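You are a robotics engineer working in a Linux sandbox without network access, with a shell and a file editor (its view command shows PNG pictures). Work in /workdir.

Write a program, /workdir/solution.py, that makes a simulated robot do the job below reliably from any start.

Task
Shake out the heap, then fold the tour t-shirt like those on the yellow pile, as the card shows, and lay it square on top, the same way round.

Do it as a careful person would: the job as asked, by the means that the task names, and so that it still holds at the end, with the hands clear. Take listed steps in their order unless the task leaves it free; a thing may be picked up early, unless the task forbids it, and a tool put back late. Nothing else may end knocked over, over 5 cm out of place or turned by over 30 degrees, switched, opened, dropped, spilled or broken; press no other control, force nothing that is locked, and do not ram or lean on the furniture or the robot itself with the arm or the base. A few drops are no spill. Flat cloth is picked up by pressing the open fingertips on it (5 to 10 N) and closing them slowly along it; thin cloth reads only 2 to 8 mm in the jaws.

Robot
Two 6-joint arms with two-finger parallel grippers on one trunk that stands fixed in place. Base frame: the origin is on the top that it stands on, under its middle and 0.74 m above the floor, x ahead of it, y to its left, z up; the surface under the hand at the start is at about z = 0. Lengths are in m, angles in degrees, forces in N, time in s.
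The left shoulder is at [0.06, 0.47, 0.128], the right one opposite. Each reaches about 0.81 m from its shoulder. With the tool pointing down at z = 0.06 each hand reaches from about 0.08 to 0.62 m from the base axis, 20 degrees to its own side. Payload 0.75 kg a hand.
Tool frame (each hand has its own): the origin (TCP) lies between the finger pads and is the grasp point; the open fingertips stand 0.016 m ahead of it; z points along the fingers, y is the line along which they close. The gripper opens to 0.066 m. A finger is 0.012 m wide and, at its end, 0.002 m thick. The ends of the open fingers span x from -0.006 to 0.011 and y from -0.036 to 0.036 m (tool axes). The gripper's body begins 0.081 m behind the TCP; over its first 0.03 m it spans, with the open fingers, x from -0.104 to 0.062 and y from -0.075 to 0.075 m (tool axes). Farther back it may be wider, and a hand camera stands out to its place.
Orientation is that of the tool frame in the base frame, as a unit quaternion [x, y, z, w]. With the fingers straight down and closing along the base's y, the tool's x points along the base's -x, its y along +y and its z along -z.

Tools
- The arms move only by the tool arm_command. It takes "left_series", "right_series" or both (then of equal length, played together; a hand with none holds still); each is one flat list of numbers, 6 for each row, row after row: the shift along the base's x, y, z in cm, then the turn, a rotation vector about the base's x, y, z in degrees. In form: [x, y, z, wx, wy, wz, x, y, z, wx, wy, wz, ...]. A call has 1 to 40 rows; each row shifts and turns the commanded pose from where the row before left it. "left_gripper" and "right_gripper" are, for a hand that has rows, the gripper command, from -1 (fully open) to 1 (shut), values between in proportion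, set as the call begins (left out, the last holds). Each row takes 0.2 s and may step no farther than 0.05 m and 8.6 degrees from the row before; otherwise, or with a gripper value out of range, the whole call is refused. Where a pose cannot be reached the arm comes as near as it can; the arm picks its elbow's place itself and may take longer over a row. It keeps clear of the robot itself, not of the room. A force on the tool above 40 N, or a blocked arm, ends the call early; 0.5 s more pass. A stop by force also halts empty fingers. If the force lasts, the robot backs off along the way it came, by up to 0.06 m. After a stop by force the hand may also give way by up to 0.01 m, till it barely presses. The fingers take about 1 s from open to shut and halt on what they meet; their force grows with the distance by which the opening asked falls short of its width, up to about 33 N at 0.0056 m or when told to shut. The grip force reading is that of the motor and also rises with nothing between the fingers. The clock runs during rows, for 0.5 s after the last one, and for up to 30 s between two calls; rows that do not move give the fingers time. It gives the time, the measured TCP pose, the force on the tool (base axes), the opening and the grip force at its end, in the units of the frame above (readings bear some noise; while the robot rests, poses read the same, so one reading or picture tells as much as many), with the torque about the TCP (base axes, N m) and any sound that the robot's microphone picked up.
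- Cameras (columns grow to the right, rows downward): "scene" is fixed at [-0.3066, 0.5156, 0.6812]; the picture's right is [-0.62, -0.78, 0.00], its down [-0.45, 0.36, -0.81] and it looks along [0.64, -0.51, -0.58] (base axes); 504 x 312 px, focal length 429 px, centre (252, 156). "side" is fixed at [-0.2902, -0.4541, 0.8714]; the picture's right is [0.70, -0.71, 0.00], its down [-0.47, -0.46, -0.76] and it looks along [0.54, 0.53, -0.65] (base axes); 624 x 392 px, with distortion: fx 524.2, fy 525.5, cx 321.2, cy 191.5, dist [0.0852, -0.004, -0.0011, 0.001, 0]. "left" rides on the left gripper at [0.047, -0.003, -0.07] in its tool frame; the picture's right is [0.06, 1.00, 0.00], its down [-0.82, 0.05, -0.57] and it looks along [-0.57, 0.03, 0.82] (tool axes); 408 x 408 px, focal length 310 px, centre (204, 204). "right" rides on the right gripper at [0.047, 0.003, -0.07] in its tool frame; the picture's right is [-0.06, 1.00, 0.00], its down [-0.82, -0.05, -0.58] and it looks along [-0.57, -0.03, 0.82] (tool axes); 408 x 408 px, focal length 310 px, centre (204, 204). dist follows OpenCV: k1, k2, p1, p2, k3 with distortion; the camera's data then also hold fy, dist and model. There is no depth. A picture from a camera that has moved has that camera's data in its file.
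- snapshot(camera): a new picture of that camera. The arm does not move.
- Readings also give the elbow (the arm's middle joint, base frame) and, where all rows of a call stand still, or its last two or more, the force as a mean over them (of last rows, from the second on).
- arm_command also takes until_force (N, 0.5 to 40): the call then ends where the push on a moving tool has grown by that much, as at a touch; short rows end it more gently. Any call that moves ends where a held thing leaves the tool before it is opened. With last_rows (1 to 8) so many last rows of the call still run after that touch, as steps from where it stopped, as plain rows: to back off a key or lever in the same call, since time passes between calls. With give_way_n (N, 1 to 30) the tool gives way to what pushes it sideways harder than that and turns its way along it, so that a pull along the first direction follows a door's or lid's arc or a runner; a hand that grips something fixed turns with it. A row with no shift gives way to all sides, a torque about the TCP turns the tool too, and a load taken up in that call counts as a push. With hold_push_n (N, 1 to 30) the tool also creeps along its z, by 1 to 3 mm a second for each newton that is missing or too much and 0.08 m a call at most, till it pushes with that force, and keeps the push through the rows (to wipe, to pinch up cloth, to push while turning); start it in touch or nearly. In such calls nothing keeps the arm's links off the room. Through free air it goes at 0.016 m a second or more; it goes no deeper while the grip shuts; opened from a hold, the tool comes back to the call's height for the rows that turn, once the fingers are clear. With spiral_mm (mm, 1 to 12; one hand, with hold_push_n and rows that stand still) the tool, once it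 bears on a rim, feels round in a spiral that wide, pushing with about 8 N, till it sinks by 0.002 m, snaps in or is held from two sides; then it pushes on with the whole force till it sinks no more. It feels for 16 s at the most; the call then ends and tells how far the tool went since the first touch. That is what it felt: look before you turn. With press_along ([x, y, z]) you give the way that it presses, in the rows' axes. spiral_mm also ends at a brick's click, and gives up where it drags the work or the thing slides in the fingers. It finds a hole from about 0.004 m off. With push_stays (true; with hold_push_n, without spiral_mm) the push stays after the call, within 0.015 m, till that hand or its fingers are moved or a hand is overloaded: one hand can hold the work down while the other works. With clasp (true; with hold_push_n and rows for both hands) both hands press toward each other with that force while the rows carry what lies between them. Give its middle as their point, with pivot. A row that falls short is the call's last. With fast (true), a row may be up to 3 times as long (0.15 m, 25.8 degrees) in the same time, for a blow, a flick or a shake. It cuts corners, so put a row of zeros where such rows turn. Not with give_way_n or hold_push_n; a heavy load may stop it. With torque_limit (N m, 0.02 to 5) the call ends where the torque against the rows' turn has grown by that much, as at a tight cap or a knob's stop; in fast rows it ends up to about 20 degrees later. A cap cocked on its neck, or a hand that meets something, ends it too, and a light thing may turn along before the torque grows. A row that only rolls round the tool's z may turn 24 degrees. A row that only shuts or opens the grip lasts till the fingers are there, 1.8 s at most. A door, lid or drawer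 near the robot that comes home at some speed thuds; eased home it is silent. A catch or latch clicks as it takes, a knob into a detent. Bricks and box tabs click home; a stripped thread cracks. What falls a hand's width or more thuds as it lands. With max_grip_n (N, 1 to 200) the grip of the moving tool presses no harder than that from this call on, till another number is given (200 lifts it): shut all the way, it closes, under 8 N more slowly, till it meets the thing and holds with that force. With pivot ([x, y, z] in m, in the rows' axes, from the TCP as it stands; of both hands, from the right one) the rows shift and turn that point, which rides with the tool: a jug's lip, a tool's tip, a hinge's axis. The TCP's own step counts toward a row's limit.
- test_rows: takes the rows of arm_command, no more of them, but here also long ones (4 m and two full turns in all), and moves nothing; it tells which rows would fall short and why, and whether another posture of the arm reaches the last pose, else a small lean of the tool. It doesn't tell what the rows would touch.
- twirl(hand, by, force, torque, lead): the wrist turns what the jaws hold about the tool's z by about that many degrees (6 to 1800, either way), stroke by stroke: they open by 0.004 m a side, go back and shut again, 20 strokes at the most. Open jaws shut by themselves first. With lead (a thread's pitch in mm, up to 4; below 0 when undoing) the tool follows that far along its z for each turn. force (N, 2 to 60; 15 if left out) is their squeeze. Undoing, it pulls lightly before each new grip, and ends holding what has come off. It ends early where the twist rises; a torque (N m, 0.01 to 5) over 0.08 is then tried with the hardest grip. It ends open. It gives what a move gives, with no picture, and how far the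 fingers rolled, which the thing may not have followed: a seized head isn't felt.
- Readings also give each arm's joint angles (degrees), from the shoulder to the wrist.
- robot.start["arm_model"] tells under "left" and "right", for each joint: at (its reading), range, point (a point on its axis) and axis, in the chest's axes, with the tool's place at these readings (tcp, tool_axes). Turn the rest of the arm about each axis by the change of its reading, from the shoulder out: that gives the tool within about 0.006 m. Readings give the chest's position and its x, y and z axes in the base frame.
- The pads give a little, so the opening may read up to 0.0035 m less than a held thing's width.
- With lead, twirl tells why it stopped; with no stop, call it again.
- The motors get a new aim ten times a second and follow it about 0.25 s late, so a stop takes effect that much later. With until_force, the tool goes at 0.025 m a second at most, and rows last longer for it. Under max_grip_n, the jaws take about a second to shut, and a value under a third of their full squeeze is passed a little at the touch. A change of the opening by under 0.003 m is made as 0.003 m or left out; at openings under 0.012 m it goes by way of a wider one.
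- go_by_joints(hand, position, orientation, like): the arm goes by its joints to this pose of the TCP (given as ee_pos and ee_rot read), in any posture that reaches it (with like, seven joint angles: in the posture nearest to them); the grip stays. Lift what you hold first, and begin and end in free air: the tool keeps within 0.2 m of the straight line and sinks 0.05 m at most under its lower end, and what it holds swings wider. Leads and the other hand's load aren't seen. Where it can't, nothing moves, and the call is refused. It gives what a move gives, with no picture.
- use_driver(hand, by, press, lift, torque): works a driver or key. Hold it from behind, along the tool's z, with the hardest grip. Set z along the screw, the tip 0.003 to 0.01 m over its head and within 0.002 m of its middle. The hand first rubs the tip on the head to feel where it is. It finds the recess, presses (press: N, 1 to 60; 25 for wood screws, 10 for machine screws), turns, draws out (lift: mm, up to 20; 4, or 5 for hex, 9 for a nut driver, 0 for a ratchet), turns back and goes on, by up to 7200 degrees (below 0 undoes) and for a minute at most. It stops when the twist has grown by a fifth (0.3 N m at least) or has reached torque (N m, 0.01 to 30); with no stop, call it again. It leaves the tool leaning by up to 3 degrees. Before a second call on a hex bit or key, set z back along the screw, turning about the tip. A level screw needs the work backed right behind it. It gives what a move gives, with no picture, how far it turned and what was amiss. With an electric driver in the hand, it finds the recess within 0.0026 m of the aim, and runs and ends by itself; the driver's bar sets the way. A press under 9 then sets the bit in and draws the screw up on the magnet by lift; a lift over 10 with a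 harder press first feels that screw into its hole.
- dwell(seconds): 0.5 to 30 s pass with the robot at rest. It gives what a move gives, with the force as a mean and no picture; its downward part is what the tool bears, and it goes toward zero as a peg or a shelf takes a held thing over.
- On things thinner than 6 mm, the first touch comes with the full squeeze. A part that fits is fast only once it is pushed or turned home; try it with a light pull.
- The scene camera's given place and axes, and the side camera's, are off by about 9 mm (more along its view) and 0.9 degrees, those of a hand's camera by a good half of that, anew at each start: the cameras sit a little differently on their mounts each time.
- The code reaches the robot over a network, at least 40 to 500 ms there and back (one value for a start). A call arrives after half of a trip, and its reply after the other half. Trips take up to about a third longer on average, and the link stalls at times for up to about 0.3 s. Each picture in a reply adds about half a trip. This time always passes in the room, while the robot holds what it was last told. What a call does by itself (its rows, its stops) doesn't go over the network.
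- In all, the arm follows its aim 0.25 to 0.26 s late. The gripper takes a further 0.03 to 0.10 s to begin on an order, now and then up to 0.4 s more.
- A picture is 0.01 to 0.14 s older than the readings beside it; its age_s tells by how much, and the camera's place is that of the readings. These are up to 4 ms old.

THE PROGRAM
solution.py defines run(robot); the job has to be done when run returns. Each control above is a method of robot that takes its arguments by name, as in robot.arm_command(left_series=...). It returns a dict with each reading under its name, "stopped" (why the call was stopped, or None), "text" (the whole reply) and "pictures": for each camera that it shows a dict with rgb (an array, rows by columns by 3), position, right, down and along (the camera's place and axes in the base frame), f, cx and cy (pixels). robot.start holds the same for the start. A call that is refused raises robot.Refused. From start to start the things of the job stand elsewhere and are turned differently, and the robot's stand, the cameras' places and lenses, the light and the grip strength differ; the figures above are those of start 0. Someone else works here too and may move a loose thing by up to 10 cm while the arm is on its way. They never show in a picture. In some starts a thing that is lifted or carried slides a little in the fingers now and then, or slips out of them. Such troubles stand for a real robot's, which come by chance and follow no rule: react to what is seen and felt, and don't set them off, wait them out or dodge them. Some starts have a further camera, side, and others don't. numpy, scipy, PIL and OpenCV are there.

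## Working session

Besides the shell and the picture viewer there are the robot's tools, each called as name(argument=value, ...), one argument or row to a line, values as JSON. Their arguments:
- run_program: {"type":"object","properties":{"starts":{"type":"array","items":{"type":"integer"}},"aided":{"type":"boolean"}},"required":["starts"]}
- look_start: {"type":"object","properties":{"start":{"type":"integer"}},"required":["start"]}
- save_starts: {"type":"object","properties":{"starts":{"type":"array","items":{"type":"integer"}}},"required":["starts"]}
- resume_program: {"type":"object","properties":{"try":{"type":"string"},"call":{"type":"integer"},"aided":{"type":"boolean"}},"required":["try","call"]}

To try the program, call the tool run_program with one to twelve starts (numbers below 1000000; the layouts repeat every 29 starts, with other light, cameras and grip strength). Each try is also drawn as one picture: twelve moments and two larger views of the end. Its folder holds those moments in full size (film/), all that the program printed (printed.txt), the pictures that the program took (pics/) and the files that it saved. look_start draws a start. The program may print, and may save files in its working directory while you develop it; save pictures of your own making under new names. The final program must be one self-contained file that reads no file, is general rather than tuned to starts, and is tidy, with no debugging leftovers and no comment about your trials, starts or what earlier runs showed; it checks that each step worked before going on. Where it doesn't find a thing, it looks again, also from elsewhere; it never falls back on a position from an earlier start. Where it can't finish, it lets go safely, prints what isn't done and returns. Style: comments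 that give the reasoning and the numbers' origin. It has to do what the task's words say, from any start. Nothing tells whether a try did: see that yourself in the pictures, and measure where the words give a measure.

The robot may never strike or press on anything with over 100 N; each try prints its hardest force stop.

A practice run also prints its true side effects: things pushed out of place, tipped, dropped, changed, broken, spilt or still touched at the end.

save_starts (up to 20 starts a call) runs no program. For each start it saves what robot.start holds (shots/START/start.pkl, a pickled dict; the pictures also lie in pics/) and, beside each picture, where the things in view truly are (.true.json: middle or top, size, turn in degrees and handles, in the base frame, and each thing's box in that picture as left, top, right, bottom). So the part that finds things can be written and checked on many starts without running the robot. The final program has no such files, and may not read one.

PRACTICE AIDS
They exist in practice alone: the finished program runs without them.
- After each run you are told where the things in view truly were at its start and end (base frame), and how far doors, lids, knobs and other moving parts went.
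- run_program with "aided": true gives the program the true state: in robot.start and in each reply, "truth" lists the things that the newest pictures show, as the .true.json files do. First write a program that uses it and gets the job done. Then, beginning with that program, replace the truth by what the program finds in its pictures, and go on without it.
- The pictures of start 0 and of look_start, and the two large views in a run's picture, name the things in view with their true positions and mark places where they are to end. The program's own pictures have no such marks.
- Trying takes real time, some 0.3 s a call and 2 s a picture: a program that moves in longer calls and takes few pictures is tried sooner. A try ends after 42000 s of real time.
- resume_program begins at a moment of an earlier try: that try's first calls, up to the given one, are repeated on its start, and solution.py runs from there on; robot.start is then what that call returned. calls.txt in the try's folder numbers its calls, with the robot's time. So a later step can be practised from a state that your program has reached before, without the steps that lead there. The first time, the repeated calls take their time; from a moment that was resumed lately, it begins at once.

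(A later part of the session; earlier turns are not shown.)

View /workdir/view/a.jpg

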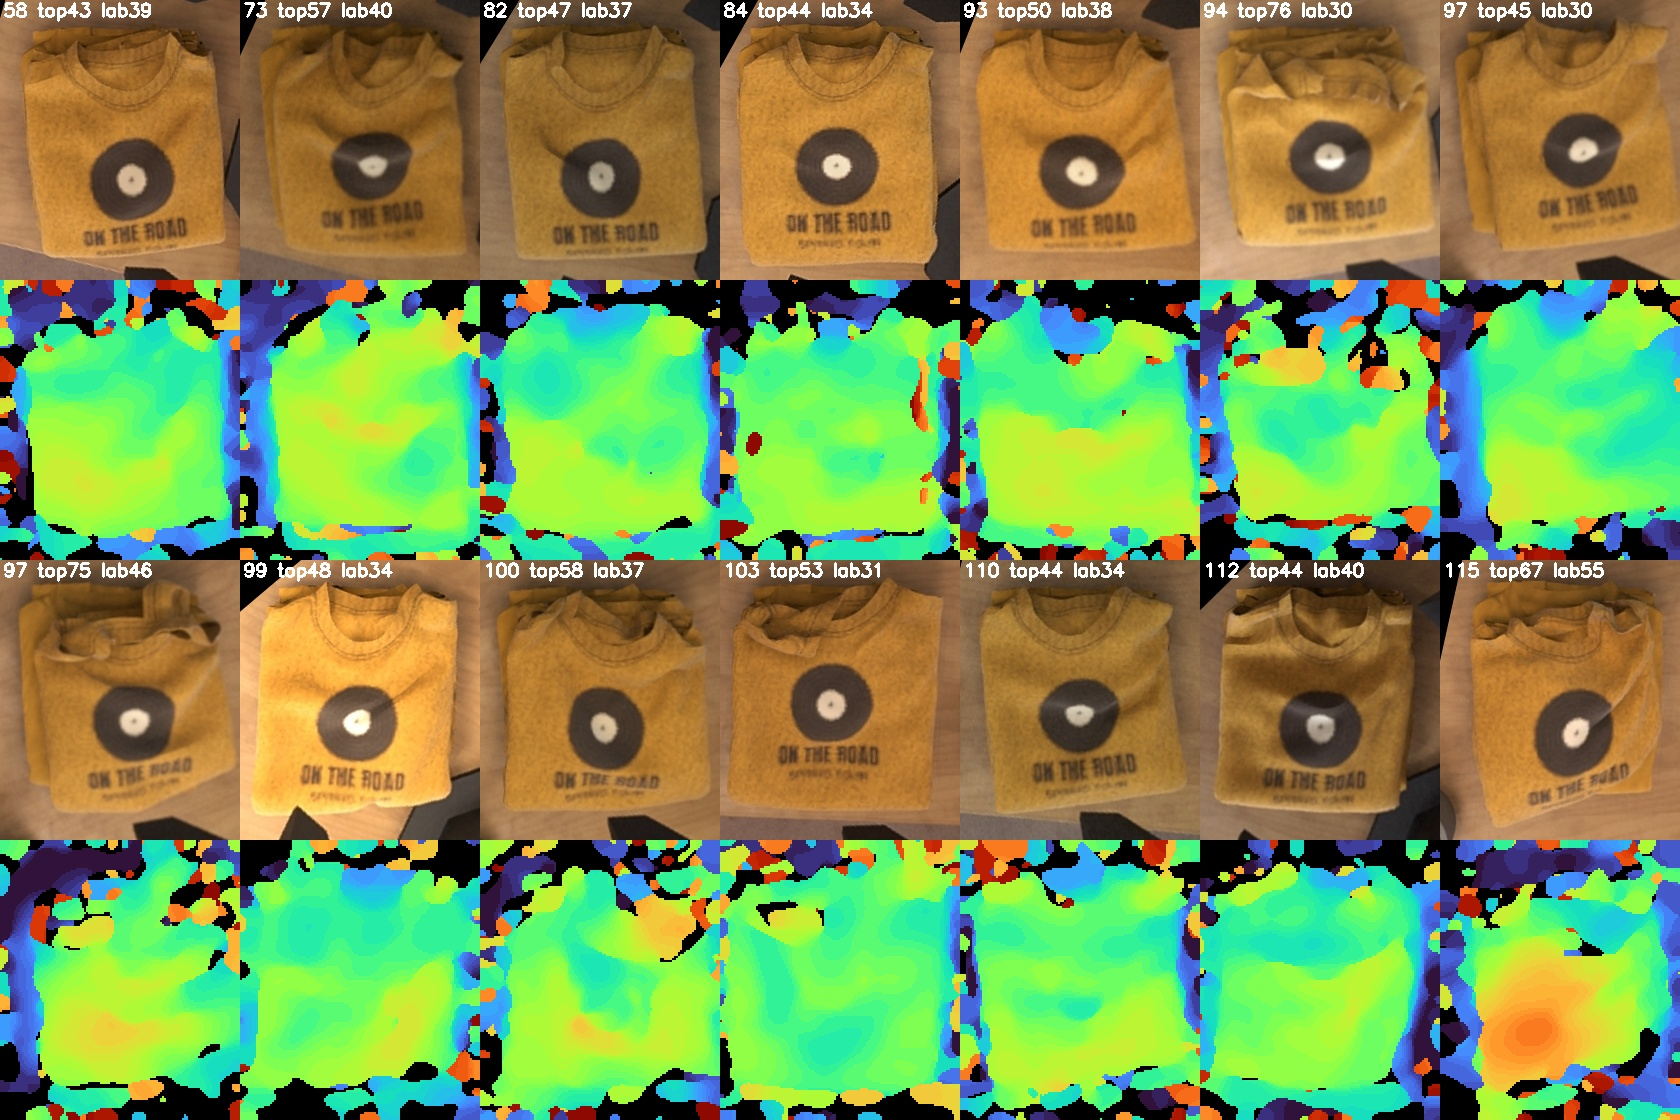

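```bash
cd /workdir/src; wc -l *.py; cat 00_head.py 60_hands.py 70_job.py
```

```text
   12 00_head.py
  173 10_kin.py
  242 20_cam.py
  223 30_arms.py
  253 40_see.py
   80 50_table.py
  225 60_hands.py
  133 70_job.py
  288 72_spread.py
  119 74_fold.py
   88 76_stack.py
   44 78_run.py
 1880 total
"""Shake out the heaped tour t-shirt, fold it as the card shows and lay it on the pile.

1. Survey: the cameras and the arms' readings are calibrated on the table's wood grain; the
   pile, the card and the free table are found in views from above.
2. Spread: the shirt is hung from one lowest corner after the other and shaken, till a hem corner
   and the sleeve of the same side are held. By these it is laid out, until it is flat and face down.
3. Fold: both sides with their sleeves go in to the pile's width, then the hem goes to the collar.
4. Stack: the bundle is lifted by its collar end and laid on the pile, which turns the print up.

The shirt is looked at anew before each pinch, and the jaws are read after each pinch and carry.
What has gone wrong is spread and folded again. Lengths are in metres, angles in degrees.
"""
# ---------------------------------------------------------------- pinching

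PRESS = 0.003       # aiming this far under the table makes the soft joints press with 5 to 10 N
RELEASE = 0.03      # wider open, low fingers would drag the cloth apart
CORNER_GRIP, CORNER_OPENING = 0.024, 0.034
MOST_TILT = 13      # about the fingertips' line; more would carry the wrist out of reach


class Spot:
    """A pinch: one fingertip lands on the cloth at inner, the other one the opening farther outward.

    The closing line may be skewed from that heading by the angles given, at a cost. The outer
    fingertip comes down to the height, and the inner one stays higher by the cloth's thickness.
    """

    def __init__(self, inner, outward, opening, skews, height=0.0, thickness=0.0):
        self.inner, self.outward, self.opening = np.asarray(inner, float), outward, opening
        self.skews, self.height, self.thickness = skews, height, thickness
        self.unroll = 0.0      # by how much the wrist will have to roll back afterwards

    def pose(self, hand, grasp, opening):
        """The pose in which the fingers, so far open, just touch; a grasp is a skew, a flip and a lean."""
        skew, flip, lean = grasp
        tilt = min(np.degrees(self.thickness / opening), MOST_TILT)
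        upright = turn(at(toward(self.outward + skew + 90), 0) * tilt) @ rz(self.outward + skew + flip) @ DOWN
        middle = self.inner + toward(self.outward + skew) * opening / 2
        return touching(hand, at(middle, self.height), turn(upright[:, 1] * lean) @ upright, opening)

    def poses(self, hand, grasp):
        return [self.pose(hand, grasp, self.opening)]

    def closing(self, hand, grasp):
        """The steps from landing to holding, each a pose, an opening and a time."""
        # The fingers need 0.3 s to begin and shut at their full opening a second; meanwhile they sink on.
        return [(raised(self.pose(hand, grasp, self.opening), -PRESS - 0.0005), 0.0, 0.3 + self.opening / FULL_OPENING)]

    def cost(self, skew, lean, axes):
        return abs(skew) + lean**2 / 30

    def choices(self, room, hand):
        """The grasps that are in reach, each with its cost and its pose, best first.

        The fingertips' heights are set, so the tool is free to lean about its closing line only.
        """
        found = []
        for grasp in itertools.product(self.skews, (-90, 90), range(-42, 43, 6)):
            poses, (skew, _, lean) = self.poses(hand, grasp), grasp
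            if all(abs(p[5]) < 166 and beyond(hand, p) == 0 and not cramped(hand, p)
                   and room.gap({hand: p}) > room.MARGIN for p in poses):
                later = abs(poses[0][5] + skew - self.unroll)
                winding = 0.05 * (abs(poses[0][5]) + later) + max(later - 160, 0)
                found.append((self.cost(skew, lean, axes_of(hand, poses[0])) + winding, grasp, poses[0]))
        return sorted(found, key=lambda f: f[0])


class Step(Spot):
    """A pinch across the step from a thin layer up to a thick stack; each fingertip drags only what it bears on.

    The inner one pins the stack. To keep the outer one bearing, the jaws close by stages and tilt more at each.
    """

    def __init__(self, inner, outward, opening, slant):
        super().__init__(inner, outward, opening, range(-40, 41, 10), 0.001, 0.0065)
        self.slant = slant

    def cost(self, skew, lean, axes):
        """Skew and lean add up to the slant at which the fingers will stand on the hanging cloth."""
        slant = skew - np.degrees(np.arcsin(axes[:2, 2] @ toward(self.outward + 90)))
        return abs(slant - self.slant) + super().cost(skew, lean, axes) / 2

    def poses(self, hand, grasp):
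        return [self.pose(hand, grasp, w) for w in np.linspace(self.opening, 0.008, 4)]

    def closing(self, hand, grasp):
        stages = zip(self.poses(hand, grasp), np.linspace(self.opening, 0.008, 4))
        return [(raised(pose, -PRESS), w, ROW) if w > 0.01 else (raised(pose, -PRESS), 0.0, 3 * ROW)
                for pose, w in stages][1:]


def edge_spot(point, outward, grip, thickness, height=0.0):
    """A pinch across a straight edge, which lifts all its plies as a small flap and leaves no lasting crease.

    One fingertip lands by grip inside the edge, the other one clear of it.
    """
    return Spot(point - toward(outward) * grip, outward, min(grip + 0.01, FULL_OPENING), range(-50, 51, 10),
                height, thickness)


def corner_spot(tip, pointing, line=None):
    """A pinch across the edge at a corner; at best square to the line to the other hand, if that is given."""
    outward = pointing if line is None else pointing + wrap(2 * (line + 90 - pointing)) / 2
    skews = [s for s in range(-165, 166, 15) if abs(outward + s - pointing) <= 75]
    return Spot(tip - CORNER_GRIP * toward(pointing), outward, CORNER_OPENING, skews)


def bound_for(spots, ends):
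    """Tell the spots of both hands where they will be carried to."""
    turned = wrap(heading(ends["left"] - ends["right"]) - heading(spots["left"].inner - spots["right"].inner))
    for hand, spot in spots.items():
        spot.unroll = turned - bearing(hand, ends[hand]) + bearing(hand, spot.inner)
    return spots


def grasps_for(room, spots):
    """The grasps for one hand's spot or both hands' spots that keep the arms apart, best first."""
    options = [[(cost, h, grasp, room.balls(h, pose)) for cost, grasp, pose in s.choices(room, h)]
               for h, s in spots.items()]
    for choice in sorted(itertools.product(*options), key=lambda c: sum(option[0] for option in c)):
        if room.between(*(option[3] for option in choice)) > room.APART:
            yield {hand: grasp for _, hand, grasp, _ in choice}


def backward_lean(hand, point, way, most):
    """The lean that points the fingers as far back from a heading as the arm reaches; leaning across it helps."""
    local = rz(bearing(hand, point))[:2, :2]
    across = toward(way + 90) * np.sign(toward(way + 90) @ local[:, 0])
    leans = [side * across - back * toward(way) for back in range(most, -46, -5) for side in (0, 15, 30)]
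    return next((lean for lean in leans if beyond(hand, place(point + TIP * UP, *(lean @ local)), 3) == 0), leans[-1])


class Hands:
    """Pinching cloth, carrying it and letting it go."""

    def __init__(self, arms):
        self.arms = arms
        self.pinched, self.held = {}, {}      # the poses and the fingertips' places at the last pinch

    def landing(self, poses):
        """The move that presses the open fingertips down; a hand that has no part in it keeps out of the way."""
        def higher(height):
            return {h: raised(p, height) for h, p in poses.items()}

        move, above = self.arms.move(), higher(0.09)
        if len(poses) == 2 and length(poses["left"][:2] - poses["right"][:2]) < 0.27:
            # A rolling wrist trails the rest of its arm, so the hands finish rolling well apart.
            move.to({h: p + np.r_[0.05 * unit(p[:2] - above[OTHER[h]][:2]), 0.03, 0, 0, 0] for h, p in above.items()})
            move.wait(2 * ROW).to(above, rows=2)
        else:
            move.to({**{h: PARK[h] for h in HANDS if not self.arms.holds(h)}, **above})
        return move.straight(higher(0.012), 2).straight(higher(0.001 - PRESS), 1).wait(ROW)

    def plan(self, spots):
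        """The best grasps that the robot can reach and the move to them, or None.

        Grasps of about the same cost are much alike, so after one that fails, ever more are skipped.
        """
        for rank, grasps in enumerate(itertools.islice(grasps_for(self.arms.room, spots), 101)):
            if np.sqrt(rank) % 1 == 0:
                move = self.landing({h: s.poses(h, grasps[h])[0] for h, s in spots.items()})
                if move.in_reach():
                    return grasps, move
        return None

    def pinch(self, spots):
        arms, plan = self.arms, self.plan(spots)
        if plan is None:
            raise Trouble("the cloth is out of reach")
        grasps, move = plan
        if move.run({h: s.opening for h, s in spots.items()}):
            raise Missed("a hand met something on its way to the cloth")
        for step in zip(*(s.closing(h, grasps[h]) for h, s in spots.items())):
            poses, openings, seconds = zip(*step)
            arms.move().straight(dict(zip(spots, poses)), round(max(seconds) / ROW)).run(dict(zip(spots, openings)))
        self.pinched = dict(arms.pose)
        self.held = {h: (p[:3] + TIP * axes_of(h, p)[:, 2])[:2] for h, p in self.pinched.items()}
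        if not all(map(arms.holds, spots)):
            raise Missed("a pinch came up empty")

    def check(self, *hands):
        if self.arms.stopped or not all(map(self.arms.holds, hands)):
            raise Trouble(self.arms.stopped or "the cloth has slipped out")

    def skew(self, hand, line):
        """By how much the closing line at the pinch was off square to a heading."""
        return wrap(2 * (heading(axes_of(hand, self.pinched[hand])[:, 1]) - line - 90)) / 2

    def carrying(self, hand, xy, z, turned=0.0, lean=(0.0, 0.0)):
        """The pose with the fingertips at xy and z, turned by so much since the pinch.

        lean is the way in which the fingers point, seen from above, times their angle from upright.
        """
        first = self.pinched[hand]
        roll = np.clip(first[5] + bearing(hand, xy) - bearing(hand, first) - turned, -165, 165)
        pose = eased(hand, place(at(xy, z + TIP), *(lean @ rz(bearing(hand, xy))[:2, :2]), roll))
        pose[:3] += TIP * (-UP - axes_of(hand, pose)[:, 2])
        return pose

    def pair(self, centre, way, span, z, tilt=0.0, leans=(0.0, 0.0), squared=1.0, least_apart=0):
        """Poses for both hands, the left one lying toward way from the right one and higher by tilt.

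        The share squared of the pinches' skew is rolled out, so that the jaws lie flat on hanging cloth.
        """
        room, line = self.arms.room, heading(self.held["left"] - self.held["right"])
        half = np.sqrt(span**2 - tilt**2) * toward(way) / 2
        # The grippers are wider than a folded shirt, so close together they have to lean apart.
        for apart in range(least_apart, 40, 2):
            poses = {h: self.carrying(h, centre + k * half, z + k * tilt / 2, wrap(way - line) - squared * self.skew(h, line),
                                      lean - k * apart * toward(way))
                     for h, k, lean in zip(HANDS, (1, -1), np.broadcast_to(leans, (2, 2)))}
            if room.between(*(room.balls(h, p) for h, p in poses.items())) > room.APART:
                break
        return poses

    def put_down(self):
        """Lower what still hangs from the hands onto the middle of the table, and let it go."""
        arms = self.arms
        high = [h for h in HANDS if arms.holds(h) and arms.pose[h][2] > 0.15]
        if high:
            hand, roll = high[0], arms.pose[high[0]][5]
            self.let_go([OTHER[hand]])
            move = arms.move().to({OTHER[hand]: PARK[OTHER[hand]]}).by(UP * 0.1, [hand], CALM)
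            move.to({hand: place((0.3, 0.08, 0.5), 30, 0, roll)}, CALM)
            move.to({hand: place((0.3, 0.14, 0.06), 30, 0, roll)}, CALM).run()
        self.let_go()

    def let_go(self, hands=HANDS, sweep=None):
        """Open a little and draw the fingers back off the cloth; a sweep before that unrolls the flap they held."""
        arms = self.arms
        low = [h for h in hands if arms.pose[h][2] < 0.14 or arms.opening[h] == 0]
        if low:
            move = arms.move().wait(ROW)
            if sweep is not None:
                move.wait(ROW).by(sweep, low, rows=2)
            move.to({h: move.last[h][:3] - 0.05 * axes_of(h, arms.pose[h])[:, 2] for h in low}, rows=2)
            move.by(UP * 0.07, low, rows=1).run({h: max(arms.opening[h], RELEASE) for h in low})
# --------------------------------------------------------------------- job

# Poses from which the two hand cameras together see all of the table between pile, card and edge.
LOOK = {"left": place((0.37, 0.31, 0.49), 38, -9, -162), "right": place((0.18, -0.04, 0.48), 48, 24, 148)}
LEFT_LOOK = place((0.22, 0.26, 0.55), 46, -18, -153)      # the most that the left one sees alone
PARK = {"left": place((0.35, 0.42, 0.3), roll=-90), "right": place((0.28, -0.33, 0.3), roll=90)}
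# Views of the table with much lean and roll between them, which the calibration needs.
SURVEY = {"left": [place((0.3, 0.3, 0.25), -20), place((0.33, 0.1, 0.22), -10), place((0.33, 0.1, 0.22), roll=-80),
                   place((0.2, 0.2, 0.42), 30, 0, -165), place((0.45, 0.44, 0.42), 35, 0, -165), LOOK["left"]],
          "right": [place((0.3, -0.35, 0.25), -20), place((0.3, -0.2, 0.22), -10), place((0.3, -0.2, 0.22), roll=80),
                    place((0.33, -0.17, 0.42), 30, 0, 165), place((0.1, -0.22, 0.42), 30, 0, 165), LOOK["right"]]}
JOB_SECONDS = 300       # the job takes about so long, and is given three times as much


class Job:
    """The robot's arms, eyes and hands, and what they have found on the table."""

    def __init__(self, robot):
        self.arms = Arms(robot)
        self.eyes, self.hands = Eyes(self.arms), Hands(self.arms)
        self.table = None
        self.undone = "the shirt is neither spread, folded nor on the pile"
        self.last_look = None, []       # the arms' reply at the last look, and its pictures

    def check_time(self, needed=0):
        if self.arms.reply["time_s"] + needed > 3 * JOB_SECONDS:
            raise TimeoutError("the time that was set for the job is up")

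    def tour(self):
        """Pictures of the whole table by the hand cameras."""
        pictures = []
        for poses in zip(*SURVEY.values()):
            self.arms.go(dict(zip(HANDS, poses)), {h: FULL_OPENING for h in HANDS})
            pictures += self.eyes.snap(*HANDS)
        return pictures

    def survey(self):
        """Calibrate, and find the pile, the card and the free table."""
        pictures, fixed = self.tour(), self.eyes.snap(*self.eyes.fixed)
        calibration = Calibration(self.arms.calibration.errors)
        matches, miss = calibration.fit([calibration.correct(p) for p in pictures + fixed])
        if matches < 200 or miss > CELL:
            raise Trouble("the cameras do not agree on the table")
        self.arms.calibration = calibration
        self.arms.update_poses()
        self.eyes.learn_wood(pictures + fixed)
        top = self.eyes.top(pictures)
        # The pile covers more of the table than the heap does, and shows its print.
        places = [GRID[mask].mean(axis=0) for mask in patches(top.yellow) if area(mask) > 0.015]
        table = Table(self.find_pile(places), top)
        if table.spare < -0.03:     # a sleeve's tip may curl up against something by that much
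            raise Trouble("there is no room within both arms' reach to lay the shirt flat")
        if abs(wrap(table.pile.lie.way)) > 60:
            raise Trouble("the pile is so turned that the arms would have to cross over it")
        self.table, self.arms.room = table, table.room

    def find_pile(self, places):
        """Look at each place from two sides, and from two more if need be."""
        for xy in places:
            pictures = []
            for picture in self.views_of(xy):
                pictures.append(picture)
                try:
                    pile = Pile(self.eyes, pictures)
                except Trouble:
                    continue
                if 0.8 * SHIRT_LENGTH < 2 * pile.length < 1.2 * SHIRT_LENGTH:
                    return pile
        raise Trouble("the pile is not found")

    def check_pile(self):
        """Whether the pile's own print shows; if that has moved, the pile is measured again."""
        old = self.table.pile
        pictures, label = self.print_near(old.lie.origin)
        if label is None or abs(label[2] - old.height) > 0.008:
            return False
        if length(label - old.label) > 0.01:
            pile = Pile(self.eyes, pictures)
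            # Where the shirt touches the pile they look like one, and only the print's shift is known.
            if max(abs(pile.width - old.width), abs(pile.length - old.length)) > 0.01:
                pile.width, pile.length = old.width, old.length
                pile.lie = Lie(old.lie.origin + (label - old.label)[:2], old.lie.way)
            self.table = Table(pile, self.table.top)
            self.arms.room = self.table.room
        return True

    def print_near(self, xy):
        """Pictures of a place, and the middle of the print that they show there, or None."""
        pictures = []
        for picture in self.views_of(xy):
            pictures.append(picture)
            label = Pile.find_label(self.eyes, pictures)
            if label is not None:
                break
        return pictures, label

    def beside_pile(self, pictures, z=0.003):
        """The largest piece of cloth that the pictures show beside the pile, or None; a scrap does not count."""
        top = self.eyes.top(pictures, z)
        found = patches(top.yellow & ~self.table.pile.mask(0.015))
        return Patch(found[0], top) if found and area(found[0]) > 0.002 else None

    def shirt_in(self, pictures, z=0.003):
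        patch = self.beside_pile(pictures, z)
        if patch is None:
            raise Trouble("the shirt is not in sight")
        return patch

    def overview(self):
        """Let go and take pictures from above, unless nothing has moved since the last ones."""
        if self.last_look[0] is not self.arms.reply:
            self.hands.let_go()
            self.arms.go(LOOK, {h: FULL_OPENING for h in HANDS})
            self.last_look = self.arms.reply, self.eyes.snap(*HANDS)
        return self.last_look[1]

    def look(self, z=0.003):
        """The shirt, whose edges lie at about the height z, as seen from above or else from all round."""
        return self.beside_pile(self.overview(), z) or self.shirt_in(self.tour(), z)

    def look_past_right_hand(self):
        """Let go with the left hand only, and look at the shirt with its camera."""
        self.hands.let_go(["left"])
        self.arms.go({"left": LEFT_LOOK}, {"left": FULL_OPENING})
        return self.shirt_in(self.eyes.snap("left", *self.eyes.fixed))

    def views_of(self, xy):
        """Pictures of a place on the pile by the right hand's camera, from one side after the other."""
        self.hands.let_go()
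        for shift in ((0.08, 0.02), (-0.06, 0.0), (0.02, 0.08), (0.06, -0.06)):
            pose = viewing("right", at(xy + shift, 0.38), at(xy, 0.04), 160)
            self.arms.go({"left": PARK["left"], "right": pose}, {"right": FULL_OPENING})
            yield self.eyes.snap("right")[0]
```

```bash
cd /workdir/src; cat 72_spread.py
```

```text
# --------------------------------------------------------------- spreading

# Of each side of the shirt, the right hand takes the hem corner and the left hand the sleeve tip.
CORNER = {"right": HEM, "left": SLEEVE}
OUTWARD = {"right": toward(-45), "left": toward(13)}
CORNER_SLACK = {"right": 0.045, "left": 0.032}      # so far out of place, a corner is still drawn straight in folding
# Laying down by two hands, row by row: the share of the way that is made, and the height as a share
# of the hanging length. The hands come straight down till the cloth's lower end lies on the table,
# and then go forward about as fast as they sink, so that it is neither dragged nor piled up.
LAYING = np.array([[0, 1.16], [0, 1.065], [0, 0.97], [0, 0.87], [0, 0.775], [0.083, 0.715], [0.167, 0.655],
                   [0.25, 0.59], [0.333, 0.53], [0.417, 0.47], [0.5, 0.41], [0.583, 0.355], [0.667, 0.305],
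                   [0.75, 0.25], [0.833, 0.195], [0.917, 0.145], [1, 0.09], [1, 0.025]])
DIAGONAL = length(SLEEVE + HEM * (1, -1))       # from a sleeve's tip to the opposite hem corner: no line is longer
WHOLE_TRAIL = DIAGONAL - 2 * CORNER_GRIP - 0.036      # hems and cuffs curl, which takes some 3 cm off
CUFF_STEP, SHOULDER_STEP = 0.145, 0.097     # a free sleeve stands out steeply at its cuff, and slopes at its shoulder
SIDE_TILT = 0.075       # a sleeve sticks out farther than a hem corner, so its hand is this much higher
MOST_LAYS = 9           # a pleat that has outlasted so many is better shaken out from a single corner
TRAIL_VIEW = viewing("right", np.array([0.32, -0.14, 0.28]), np.array([0.33, 0.03, 0]), -35)


def open_share(patch):
    return area(patch.mask) / cv2.contourArea(SHIRT.corners.astype(np.float32))


def cuff_faces_right(patch, frame):
    """Whether the cloth that reaches back from the hands' line falls off steeply to the right, and only there."""
    u, v = frame.local(patch.points).T
    reach = np.array([np.max(-u[abs(v - s) < 0.004], initial=0) for s in np.arange(-0.23, 0.201, 0.005)])
    # Steps are taken over 5 cm. The free sleeve lies 0.25 to 0.33 m back; steps nearer to the hands are pleats.
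    steps = (reach[10:] - reach[:-10]) * (np.maximum(reach[10:], reach[:-10]) > 0.21)
    return steps.max() > CUFF_STEP and steps.min() > -SHOULDER_STEP


class Spread:
    """What is seen of the shirt: how its flat part lies, and how well its corners show."""

    def __init__(self, patch, guess=None):
        self.patch = patch
        self.lie = SHIRT.refined(guess, patch) if guess else SHIRT.fitted(patch, range(0, 360, 4))
        self.misses = SHIRT.misses(self.lie, patch)[0]
        self.matched = SHIRT.matched(self.lie, patch)
        # Doubled along any one line, the shirt still covers more than half of its area.
        self.recognised = open_share(patch) > 0.52
        inked = ~patch.top.yellow & patch.mask & (length(GRID - self.lie.place(PRINT)) < 0.07)
        self.face_up = area(inked) > 0.002      # the disc covers 0.005 square metres
        self.due = {(h, side): self.lie.place(CORNER[h] * (side, 1)) for h in HANDS for side in (1, -1)}
        self.tips, self.showing = {}, {}
        for (hand, side), due in self.due.items():
            # A corner shows from 0 to 1, by how near its place and how square the tip is that stands for it.
            tip = patch.tip_toward(self.lie.axes @ (OUTWARD[hand] * (side, 1)), due, 0.09)
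            self.tips[hand, side] = due if tip is None else tip
            self.showing[hand, side] = 0 if tip is None else np.exp(-(length(tip - due) / 0.06)**2) * patch.squareness(tip)

    def worth(self, side):
        """How well a side shows; a hem corner that is not the true one does more harm than such a sleeve tip."""
        return self.showing["right", side] * np.sqrt(self.showing["left", side])

    def miss_near(self, uv, within):
        """How far the cloth's edge is from the pattern's, on average round a place of the pattern."""
        return self.misses[length(SHIRT.points - uv) < within].mean()

    def roughness(self):
        """The worst fault, in units of what folding still smooths out: a pleat, a tucked collar or hem, a slack corner."""
        # Its blurred rim makes a quite flat shirt look 4 % larger than the pattern.
        return max((1.04 - open_share(self.patch)) / 0.065,
                   self.miss_near((0, SHIRT_LENGTH), 0.13) / 0.013, self.miss_near((0, 0), 0.1) / 0.008,
                   *(length(self.tips[key] - due) / CORNER_SLACK[key[0]] if self.showing[key] else np.inf
                     for key, due in self.due.items()))

    def spot(self, hand, side, line=None):
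        tip = self.tips[hand, side]
        return corner_spot(tip, self.patch.outward_at(tip), line)


class Spreader:
    """Gets the shirt from a heap to lying flat and face down.

    Whatever a hanging cloth is held by, a corner hangs lowest. So one hand finds the ends of a
    diagonal; laid down by these the shirt shows a whole side, and laid down by that it is flat.
    """

    def __init__(self, job):
        self.job, self.arms, self.hands = job, job.arms, job.hands
        self.laid = []      # where the hands were when they last laid the shirt down
        self.lays = 0           # by a side, since the shirt last hung from one hand
        self.before = []        # its roughness before each of those by the side that is held now
        self.misses = 0         # pinches that missed in a row

    def free_x(self, y, gap):
        """How far ahead a thing may be at y if it is to keep this gap from the card."""
        xs = np.arange(0.36, 0.62, 0.005)
        blocked = sample(self.job.table.space, np.c_[xs, np.full(len(xs), y)]) < 0
        return (xs[blocked.argmax()] if blocked.any() else xs[-1]) - gap

    def trail(self, hanging):
        """Hang the shirt from the left hand, shake it and lay it toward +y; returns a spot at its loose end."""
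        first = np.array([min(0.33, self.free_x(0, 0.16)), -0.05])
        way = np.array([0.03, hanging + 0.06])      # longer than the cloth, which draws it straight
        roll = np.clip(self.arms.pose["left"][5], -120, 0)
        move = self.arms.move().by(UP * 0.07, ["left"], CALM)
        move.to({"left": place(at(first, 0.605), 40, 0, roll), "right": PARK["right"]})
        for _ in range(2):
            move.by(-UP * 0.13, ["left"], rows=1).by(UP * 0.13, ["left"], rows=1)
        move.wait(2 * ROW).to({"left": place(at(first + 0.08 * way, hanging - 0.03), 30, 0, roll)})
        move.to({"left": place(at(first + 0.5 * way, hanging / 2), 0, 0, roll)})
        move.to({"left": at(first + 0.87 * way, 0.07), "right": TRAIL_VIEW})
        move.to({"left": at(first + way, 0.035)}, CALM).run()
        self.hands.check("left")
        self.laid = [self.arms.pose["left"][:2]]
        cloth = self.job.shirt_in(self.job.eyes.snap("right"))
        tip = cloth.farthest_from(self.laid[0])
        return corner_spot(tip, cloth.outward_at(tip))

    def took(self, spots):
        """Pinch the spots if they are in reach."""
        if self.hands.plan(spots) is None:
            return False
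        self.hands.pinch(spots)
        return True

    def shake_out(self, height):
        """Take the heap in the middle with wide open fingers; held there, it hangs some 0.4 m long."""
        heap = self.job.look()
        depth = distance_to(~heap.mask)[heap.mask]
        inner = heap.points[depth > depth.max() / 2]
        for xy in inner[np.argsort(length(inner - heap.centre))][::100]:
            if self.took({"left": Spot(xy - (FULL_OPENING / 2, 0), 0, FULL_OPENING, range(-30, 31, 15), height)}):
                return self.trail(0.42)
        raise Trouble("the heap is out of reach")

    def take_back(self):
        """Lift a badly laid shirt off the pile by the part that lies nearest to the left arm."""
        pile = self.job.table.pile
        spots = [Spot(pile.lie.place((u, v)), pile.lie.way, 0.05, range(-90, 91, 15), pile.height + PRESS)
                 for u in (-0.05, 0, 0.05) for v in (0.04, 0, -0.04)]
        self.hands.let_go()
        for spot in sorted(spots, key=lambda s: length(s.inner - SHOULDER["left"][:2])):
            if self.took({"left": spot}):
                self.arms.move().by(UP * 0.35, ["left"], CALM).run()
                return self.trail(0.45)
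        raise Trouble("the shirt on the pile is out of reach")

    def stretch(self, spot, least=WHOLE_TRAIL):
        """Go from one lowest corner to the next till the trail is a diagonal, and lay the shirt down by its ends."""
        self.job.check_time()
        self.lays, self.before = 0, []
        for tries_left in (2, 1, 0):
            self.hands.let_go()
            self.hands.pinch({"left": spot})
            spot = self.trail(DIAGONAL - CORNER_GRIP)
            if (length(spot.inner - self.laid[0]) > least or not tries_left) and self.took({"right": spot}):
                self.lay_by_ends()
                return self.go_on_from_ends()
            least = WHOLE_TRAIL

    def stretch_from_sleeve(self, spot):
        """From a sleeve the opposite hem corner hangs lowest, even if the sleeve's tip is folded in by 2 cm."""
        self.stretch(spot, WHOLE_TRAIL - 0.02)

    def hang(self, span, depth, squared):
        """Hang the shirt, depth long, from both hands and shake it."""
        hands = self.hands
        high, line = np.array([0.32, 0.11 if squared else 0.15]), hands.held["left"] - hands.held["right"]
        move = self.arms.move().by(UP * 0.07, speed=CALM)
        move.to(hands.pair((high + hands.held["right"] + line / 2) / 2, 88 + wrap(heading(line) - 88) / 3,
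                           min(span, length(line)), 0.6 * depth, squared=squared))
        move.to(hands.pair(high, 88, span, 1.14 * depth, squared=squared))
        for _ in range(2):
            move.by(-UP * 0.1, rows=1).by(UP * 0.1, rows=1)
        move.wait(3 * ROW).run()
        hands.check(*HANDS)

    def lay(self, span, depth, first, last, squared):
        """Lay the hanging shirt down; first and last are the middle between the hands and their line's heading."""
        move = self.arms.move()
        for k, (made, height) in enumerate(LAYING):
            turned = min(made * (2.5 - 1.5 * made), 1)      # the line is straight before much cloth is down
            x, y, way = np.add(first, np.subtract(last, first) * (made, made, turned))
            tilt = SIDE_TILT * min(height, 1) * squared
            move.to(self.hands.pair(np.array([x, y]), way, span, height * depth, tilt, squared=squared), rows=1 if k else 5)
        move.run()
        self.hands.check(*HANDS)
        self.laid = [self.arms.pose[h][:2] for h in HANDS]

    def lay_by_ends(self):
        """Lay the shirt down toward the card by the ends of a diagonal."""
        held = self.hands.held
        span = min(length(held["left"] - held["right"]) + 0.015, DIAGONAL - 2 * CORNER_GRIP)
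        last = np.array([min(0.42, self.free_x(-0.05, 0.085)), -0.05]) + span / 2 * toward(82)
        self.hang(span, 0.33, 0)
        self.lay(span, 0.33, (0.16, 0.14, 78), (*last, 82), 0)

    def go_on_from_ends(self):
        """Laid down by a diagonal, the shirt shows its free sleeve, whose cuff faces the hem corner that is held."""
        patch, (left, right) = self.job.look_past_right_hand(), self.laid
        frame = Lie((left + right) / 2, heading(left - right))
        if cuff_faces_right(patch, frame):
            # The right hand has the hem corner and keeps it; with the free sleeve, that makes a side.
            tip = patch.tip_toward(frame.axes @ toward(202))
            spots = {"left": corner_spot(tip, patch.outward_at(tip), heading(tip - right)), "right": Spot(right, 0, 0, [])}
            if self.took({"left": bound_for(spots, self.side_ends())["left"]}):
                return self.lay_by_side(0.06)
        # The ends are the wrong way round, so the left hand takes over the right one's, which is a true corner.
        patch = self.job.look()
        tip = patch.tip_toward(-frame.axes[:, 1], patch.nearest_to(right), 0.06)
        spot = corner_spot(tip, patch.outward_at(tip))
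        if self.hands.plan({"left": spot}):
            self.stretch_from_sleeve(spot)

    def side_ends(self):
        """Where the fingertips are when the shirt has been laid out by its far side."""
        return {h: self.job.table.layout.place(CORNER[h] - CORNER_GRIP * OUTWARD[h]) for h in HANDS}

    def side_spots(self, seen, side):
        line = heading(seen.tips["left", side] - seen.tips["right", side])
        return bound_for({h: seen.spot(h, side, line) for h in HANDS}, self.side_ends())

    def lay_by_side(self, slack):
        """Lay the shirt out by a side, drawing up to so much slack out of it."""
        ends, held = self.side_ends(), self.hands.held
        line, depth = ends["left"] - ends["right"], SLEEVE[0] + HEM[0]
        span = min(length(held["left"] - held["right"]) + slack, length(line) + 0.006)
        self.lays += 1
        self.hang(span, depth, 1)
        self.lay(span, depth, (0.04, 0.12, 104), (*(ends["right"] + line / 2), heading(line)), 1)
        self.hands.let_go(sweep=at(0.03 * toward(-15), 0))

    def by_a_side(self, seen):
        """The side that is held ends as side 1, so the shirt turns over when it is held by side -1."""
        # That is wanted when the print is up. It also helps when two lays have gained
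        # little, since a pleat at a corner is taken up again with each pinch of that corner.
        rough = min(seen.roughness(), 3)
        stuck = len(self.before) > 1 and rough > 0.8 * self.before[-2]
        wanted = -1 if seen.face_up or stuck else 1
        for side in sorted((1, -1), key=lambda s: -seen.worth(s) * ((3 if stuck else 1.7) if s == wanted else 1)):
            # The corners that have just been held are known to be true ones, however they look.
            least = 0.1 if side == 1 and self.lays else 0.3
            if self.lays < MOST_LAYS and seen.worth(side) > least and self.took(self.side_spots(seen, side)):
                self.before = self.before + [rough] if side == 1 else []
                self.lay_by_side(0.03)
                return True
        return False

    def by_a_sleeve(self, seen):
        for side in sorted((1, -1), key=lambda s: -seen.showing["left", s]):
            spot = seen.spot("left", side)
            if seen.showing["left", side] > 0.4 and self.hands.plan({"left": spot}):
                self.stretch_from_sleeve(spot)
                return True
        return False

    def by_a_tip(self, patch):
        """What lies farthest from where the shirt was last held is a corner."""
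        held = np.linspace(self.laid[0], self.laid[-1], 20)
        for tip in patch.edge[np.argsort(-cKDTree(held).query(patch.edge)[0])][:200:20]:
            spot = corner_spot(tip, patch.outward_at(tip))
            if self.hands.plan({"left": spot}):
                self.stretch(spot)
                return True
        return False

    def ready(self, seen):
        """Whether the shirt lies flat and face down where it can be folded; each further lay lowers the demand a little."""
        return (seen.roughness() < np.clip(0.76 + 0.08 * self.lays, 1, 1.3) and not seen.face_up
                and abs(wrap(seen.lie.way - self.job.table.layout.way)) < 15)

    def step(self, seen):
        """One step toward flat, by the shortest way that what is seen allows and that has not just failed."""
        if seen.recognised and self.misses < 2 and (self.by_a_side(seen) or self.by_a_sleeve(seen)):
            return
        if not (self.laid and self.misses == 0 and self.by_a_tip(seen.patch)):
            # The heap is some 7 cm high and covers a sixth of the shirt's area; each pinch that misses goes deeper.
            heights = (0.05, 0.03, 0.012) if open_share(seen.patch) < 0.21 else (0.012, 0.004, 0.0)
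            self.stretch(retried(self.shake_out, heights))

    def spread(self):
        """Go on till the shirt has been laid down ready for folding; returns how it lies."""
        while True:
            seen = Spread(self.job.look())
            if self.laid and self.ready(seen):
                self.laid, self.lays, self.before = [], 0, []
                return seen.lie
            self.job.check_time()
            try:
                self.step(seen)
                self.misses = 0
            except Missed:
                self.misses += 1
```

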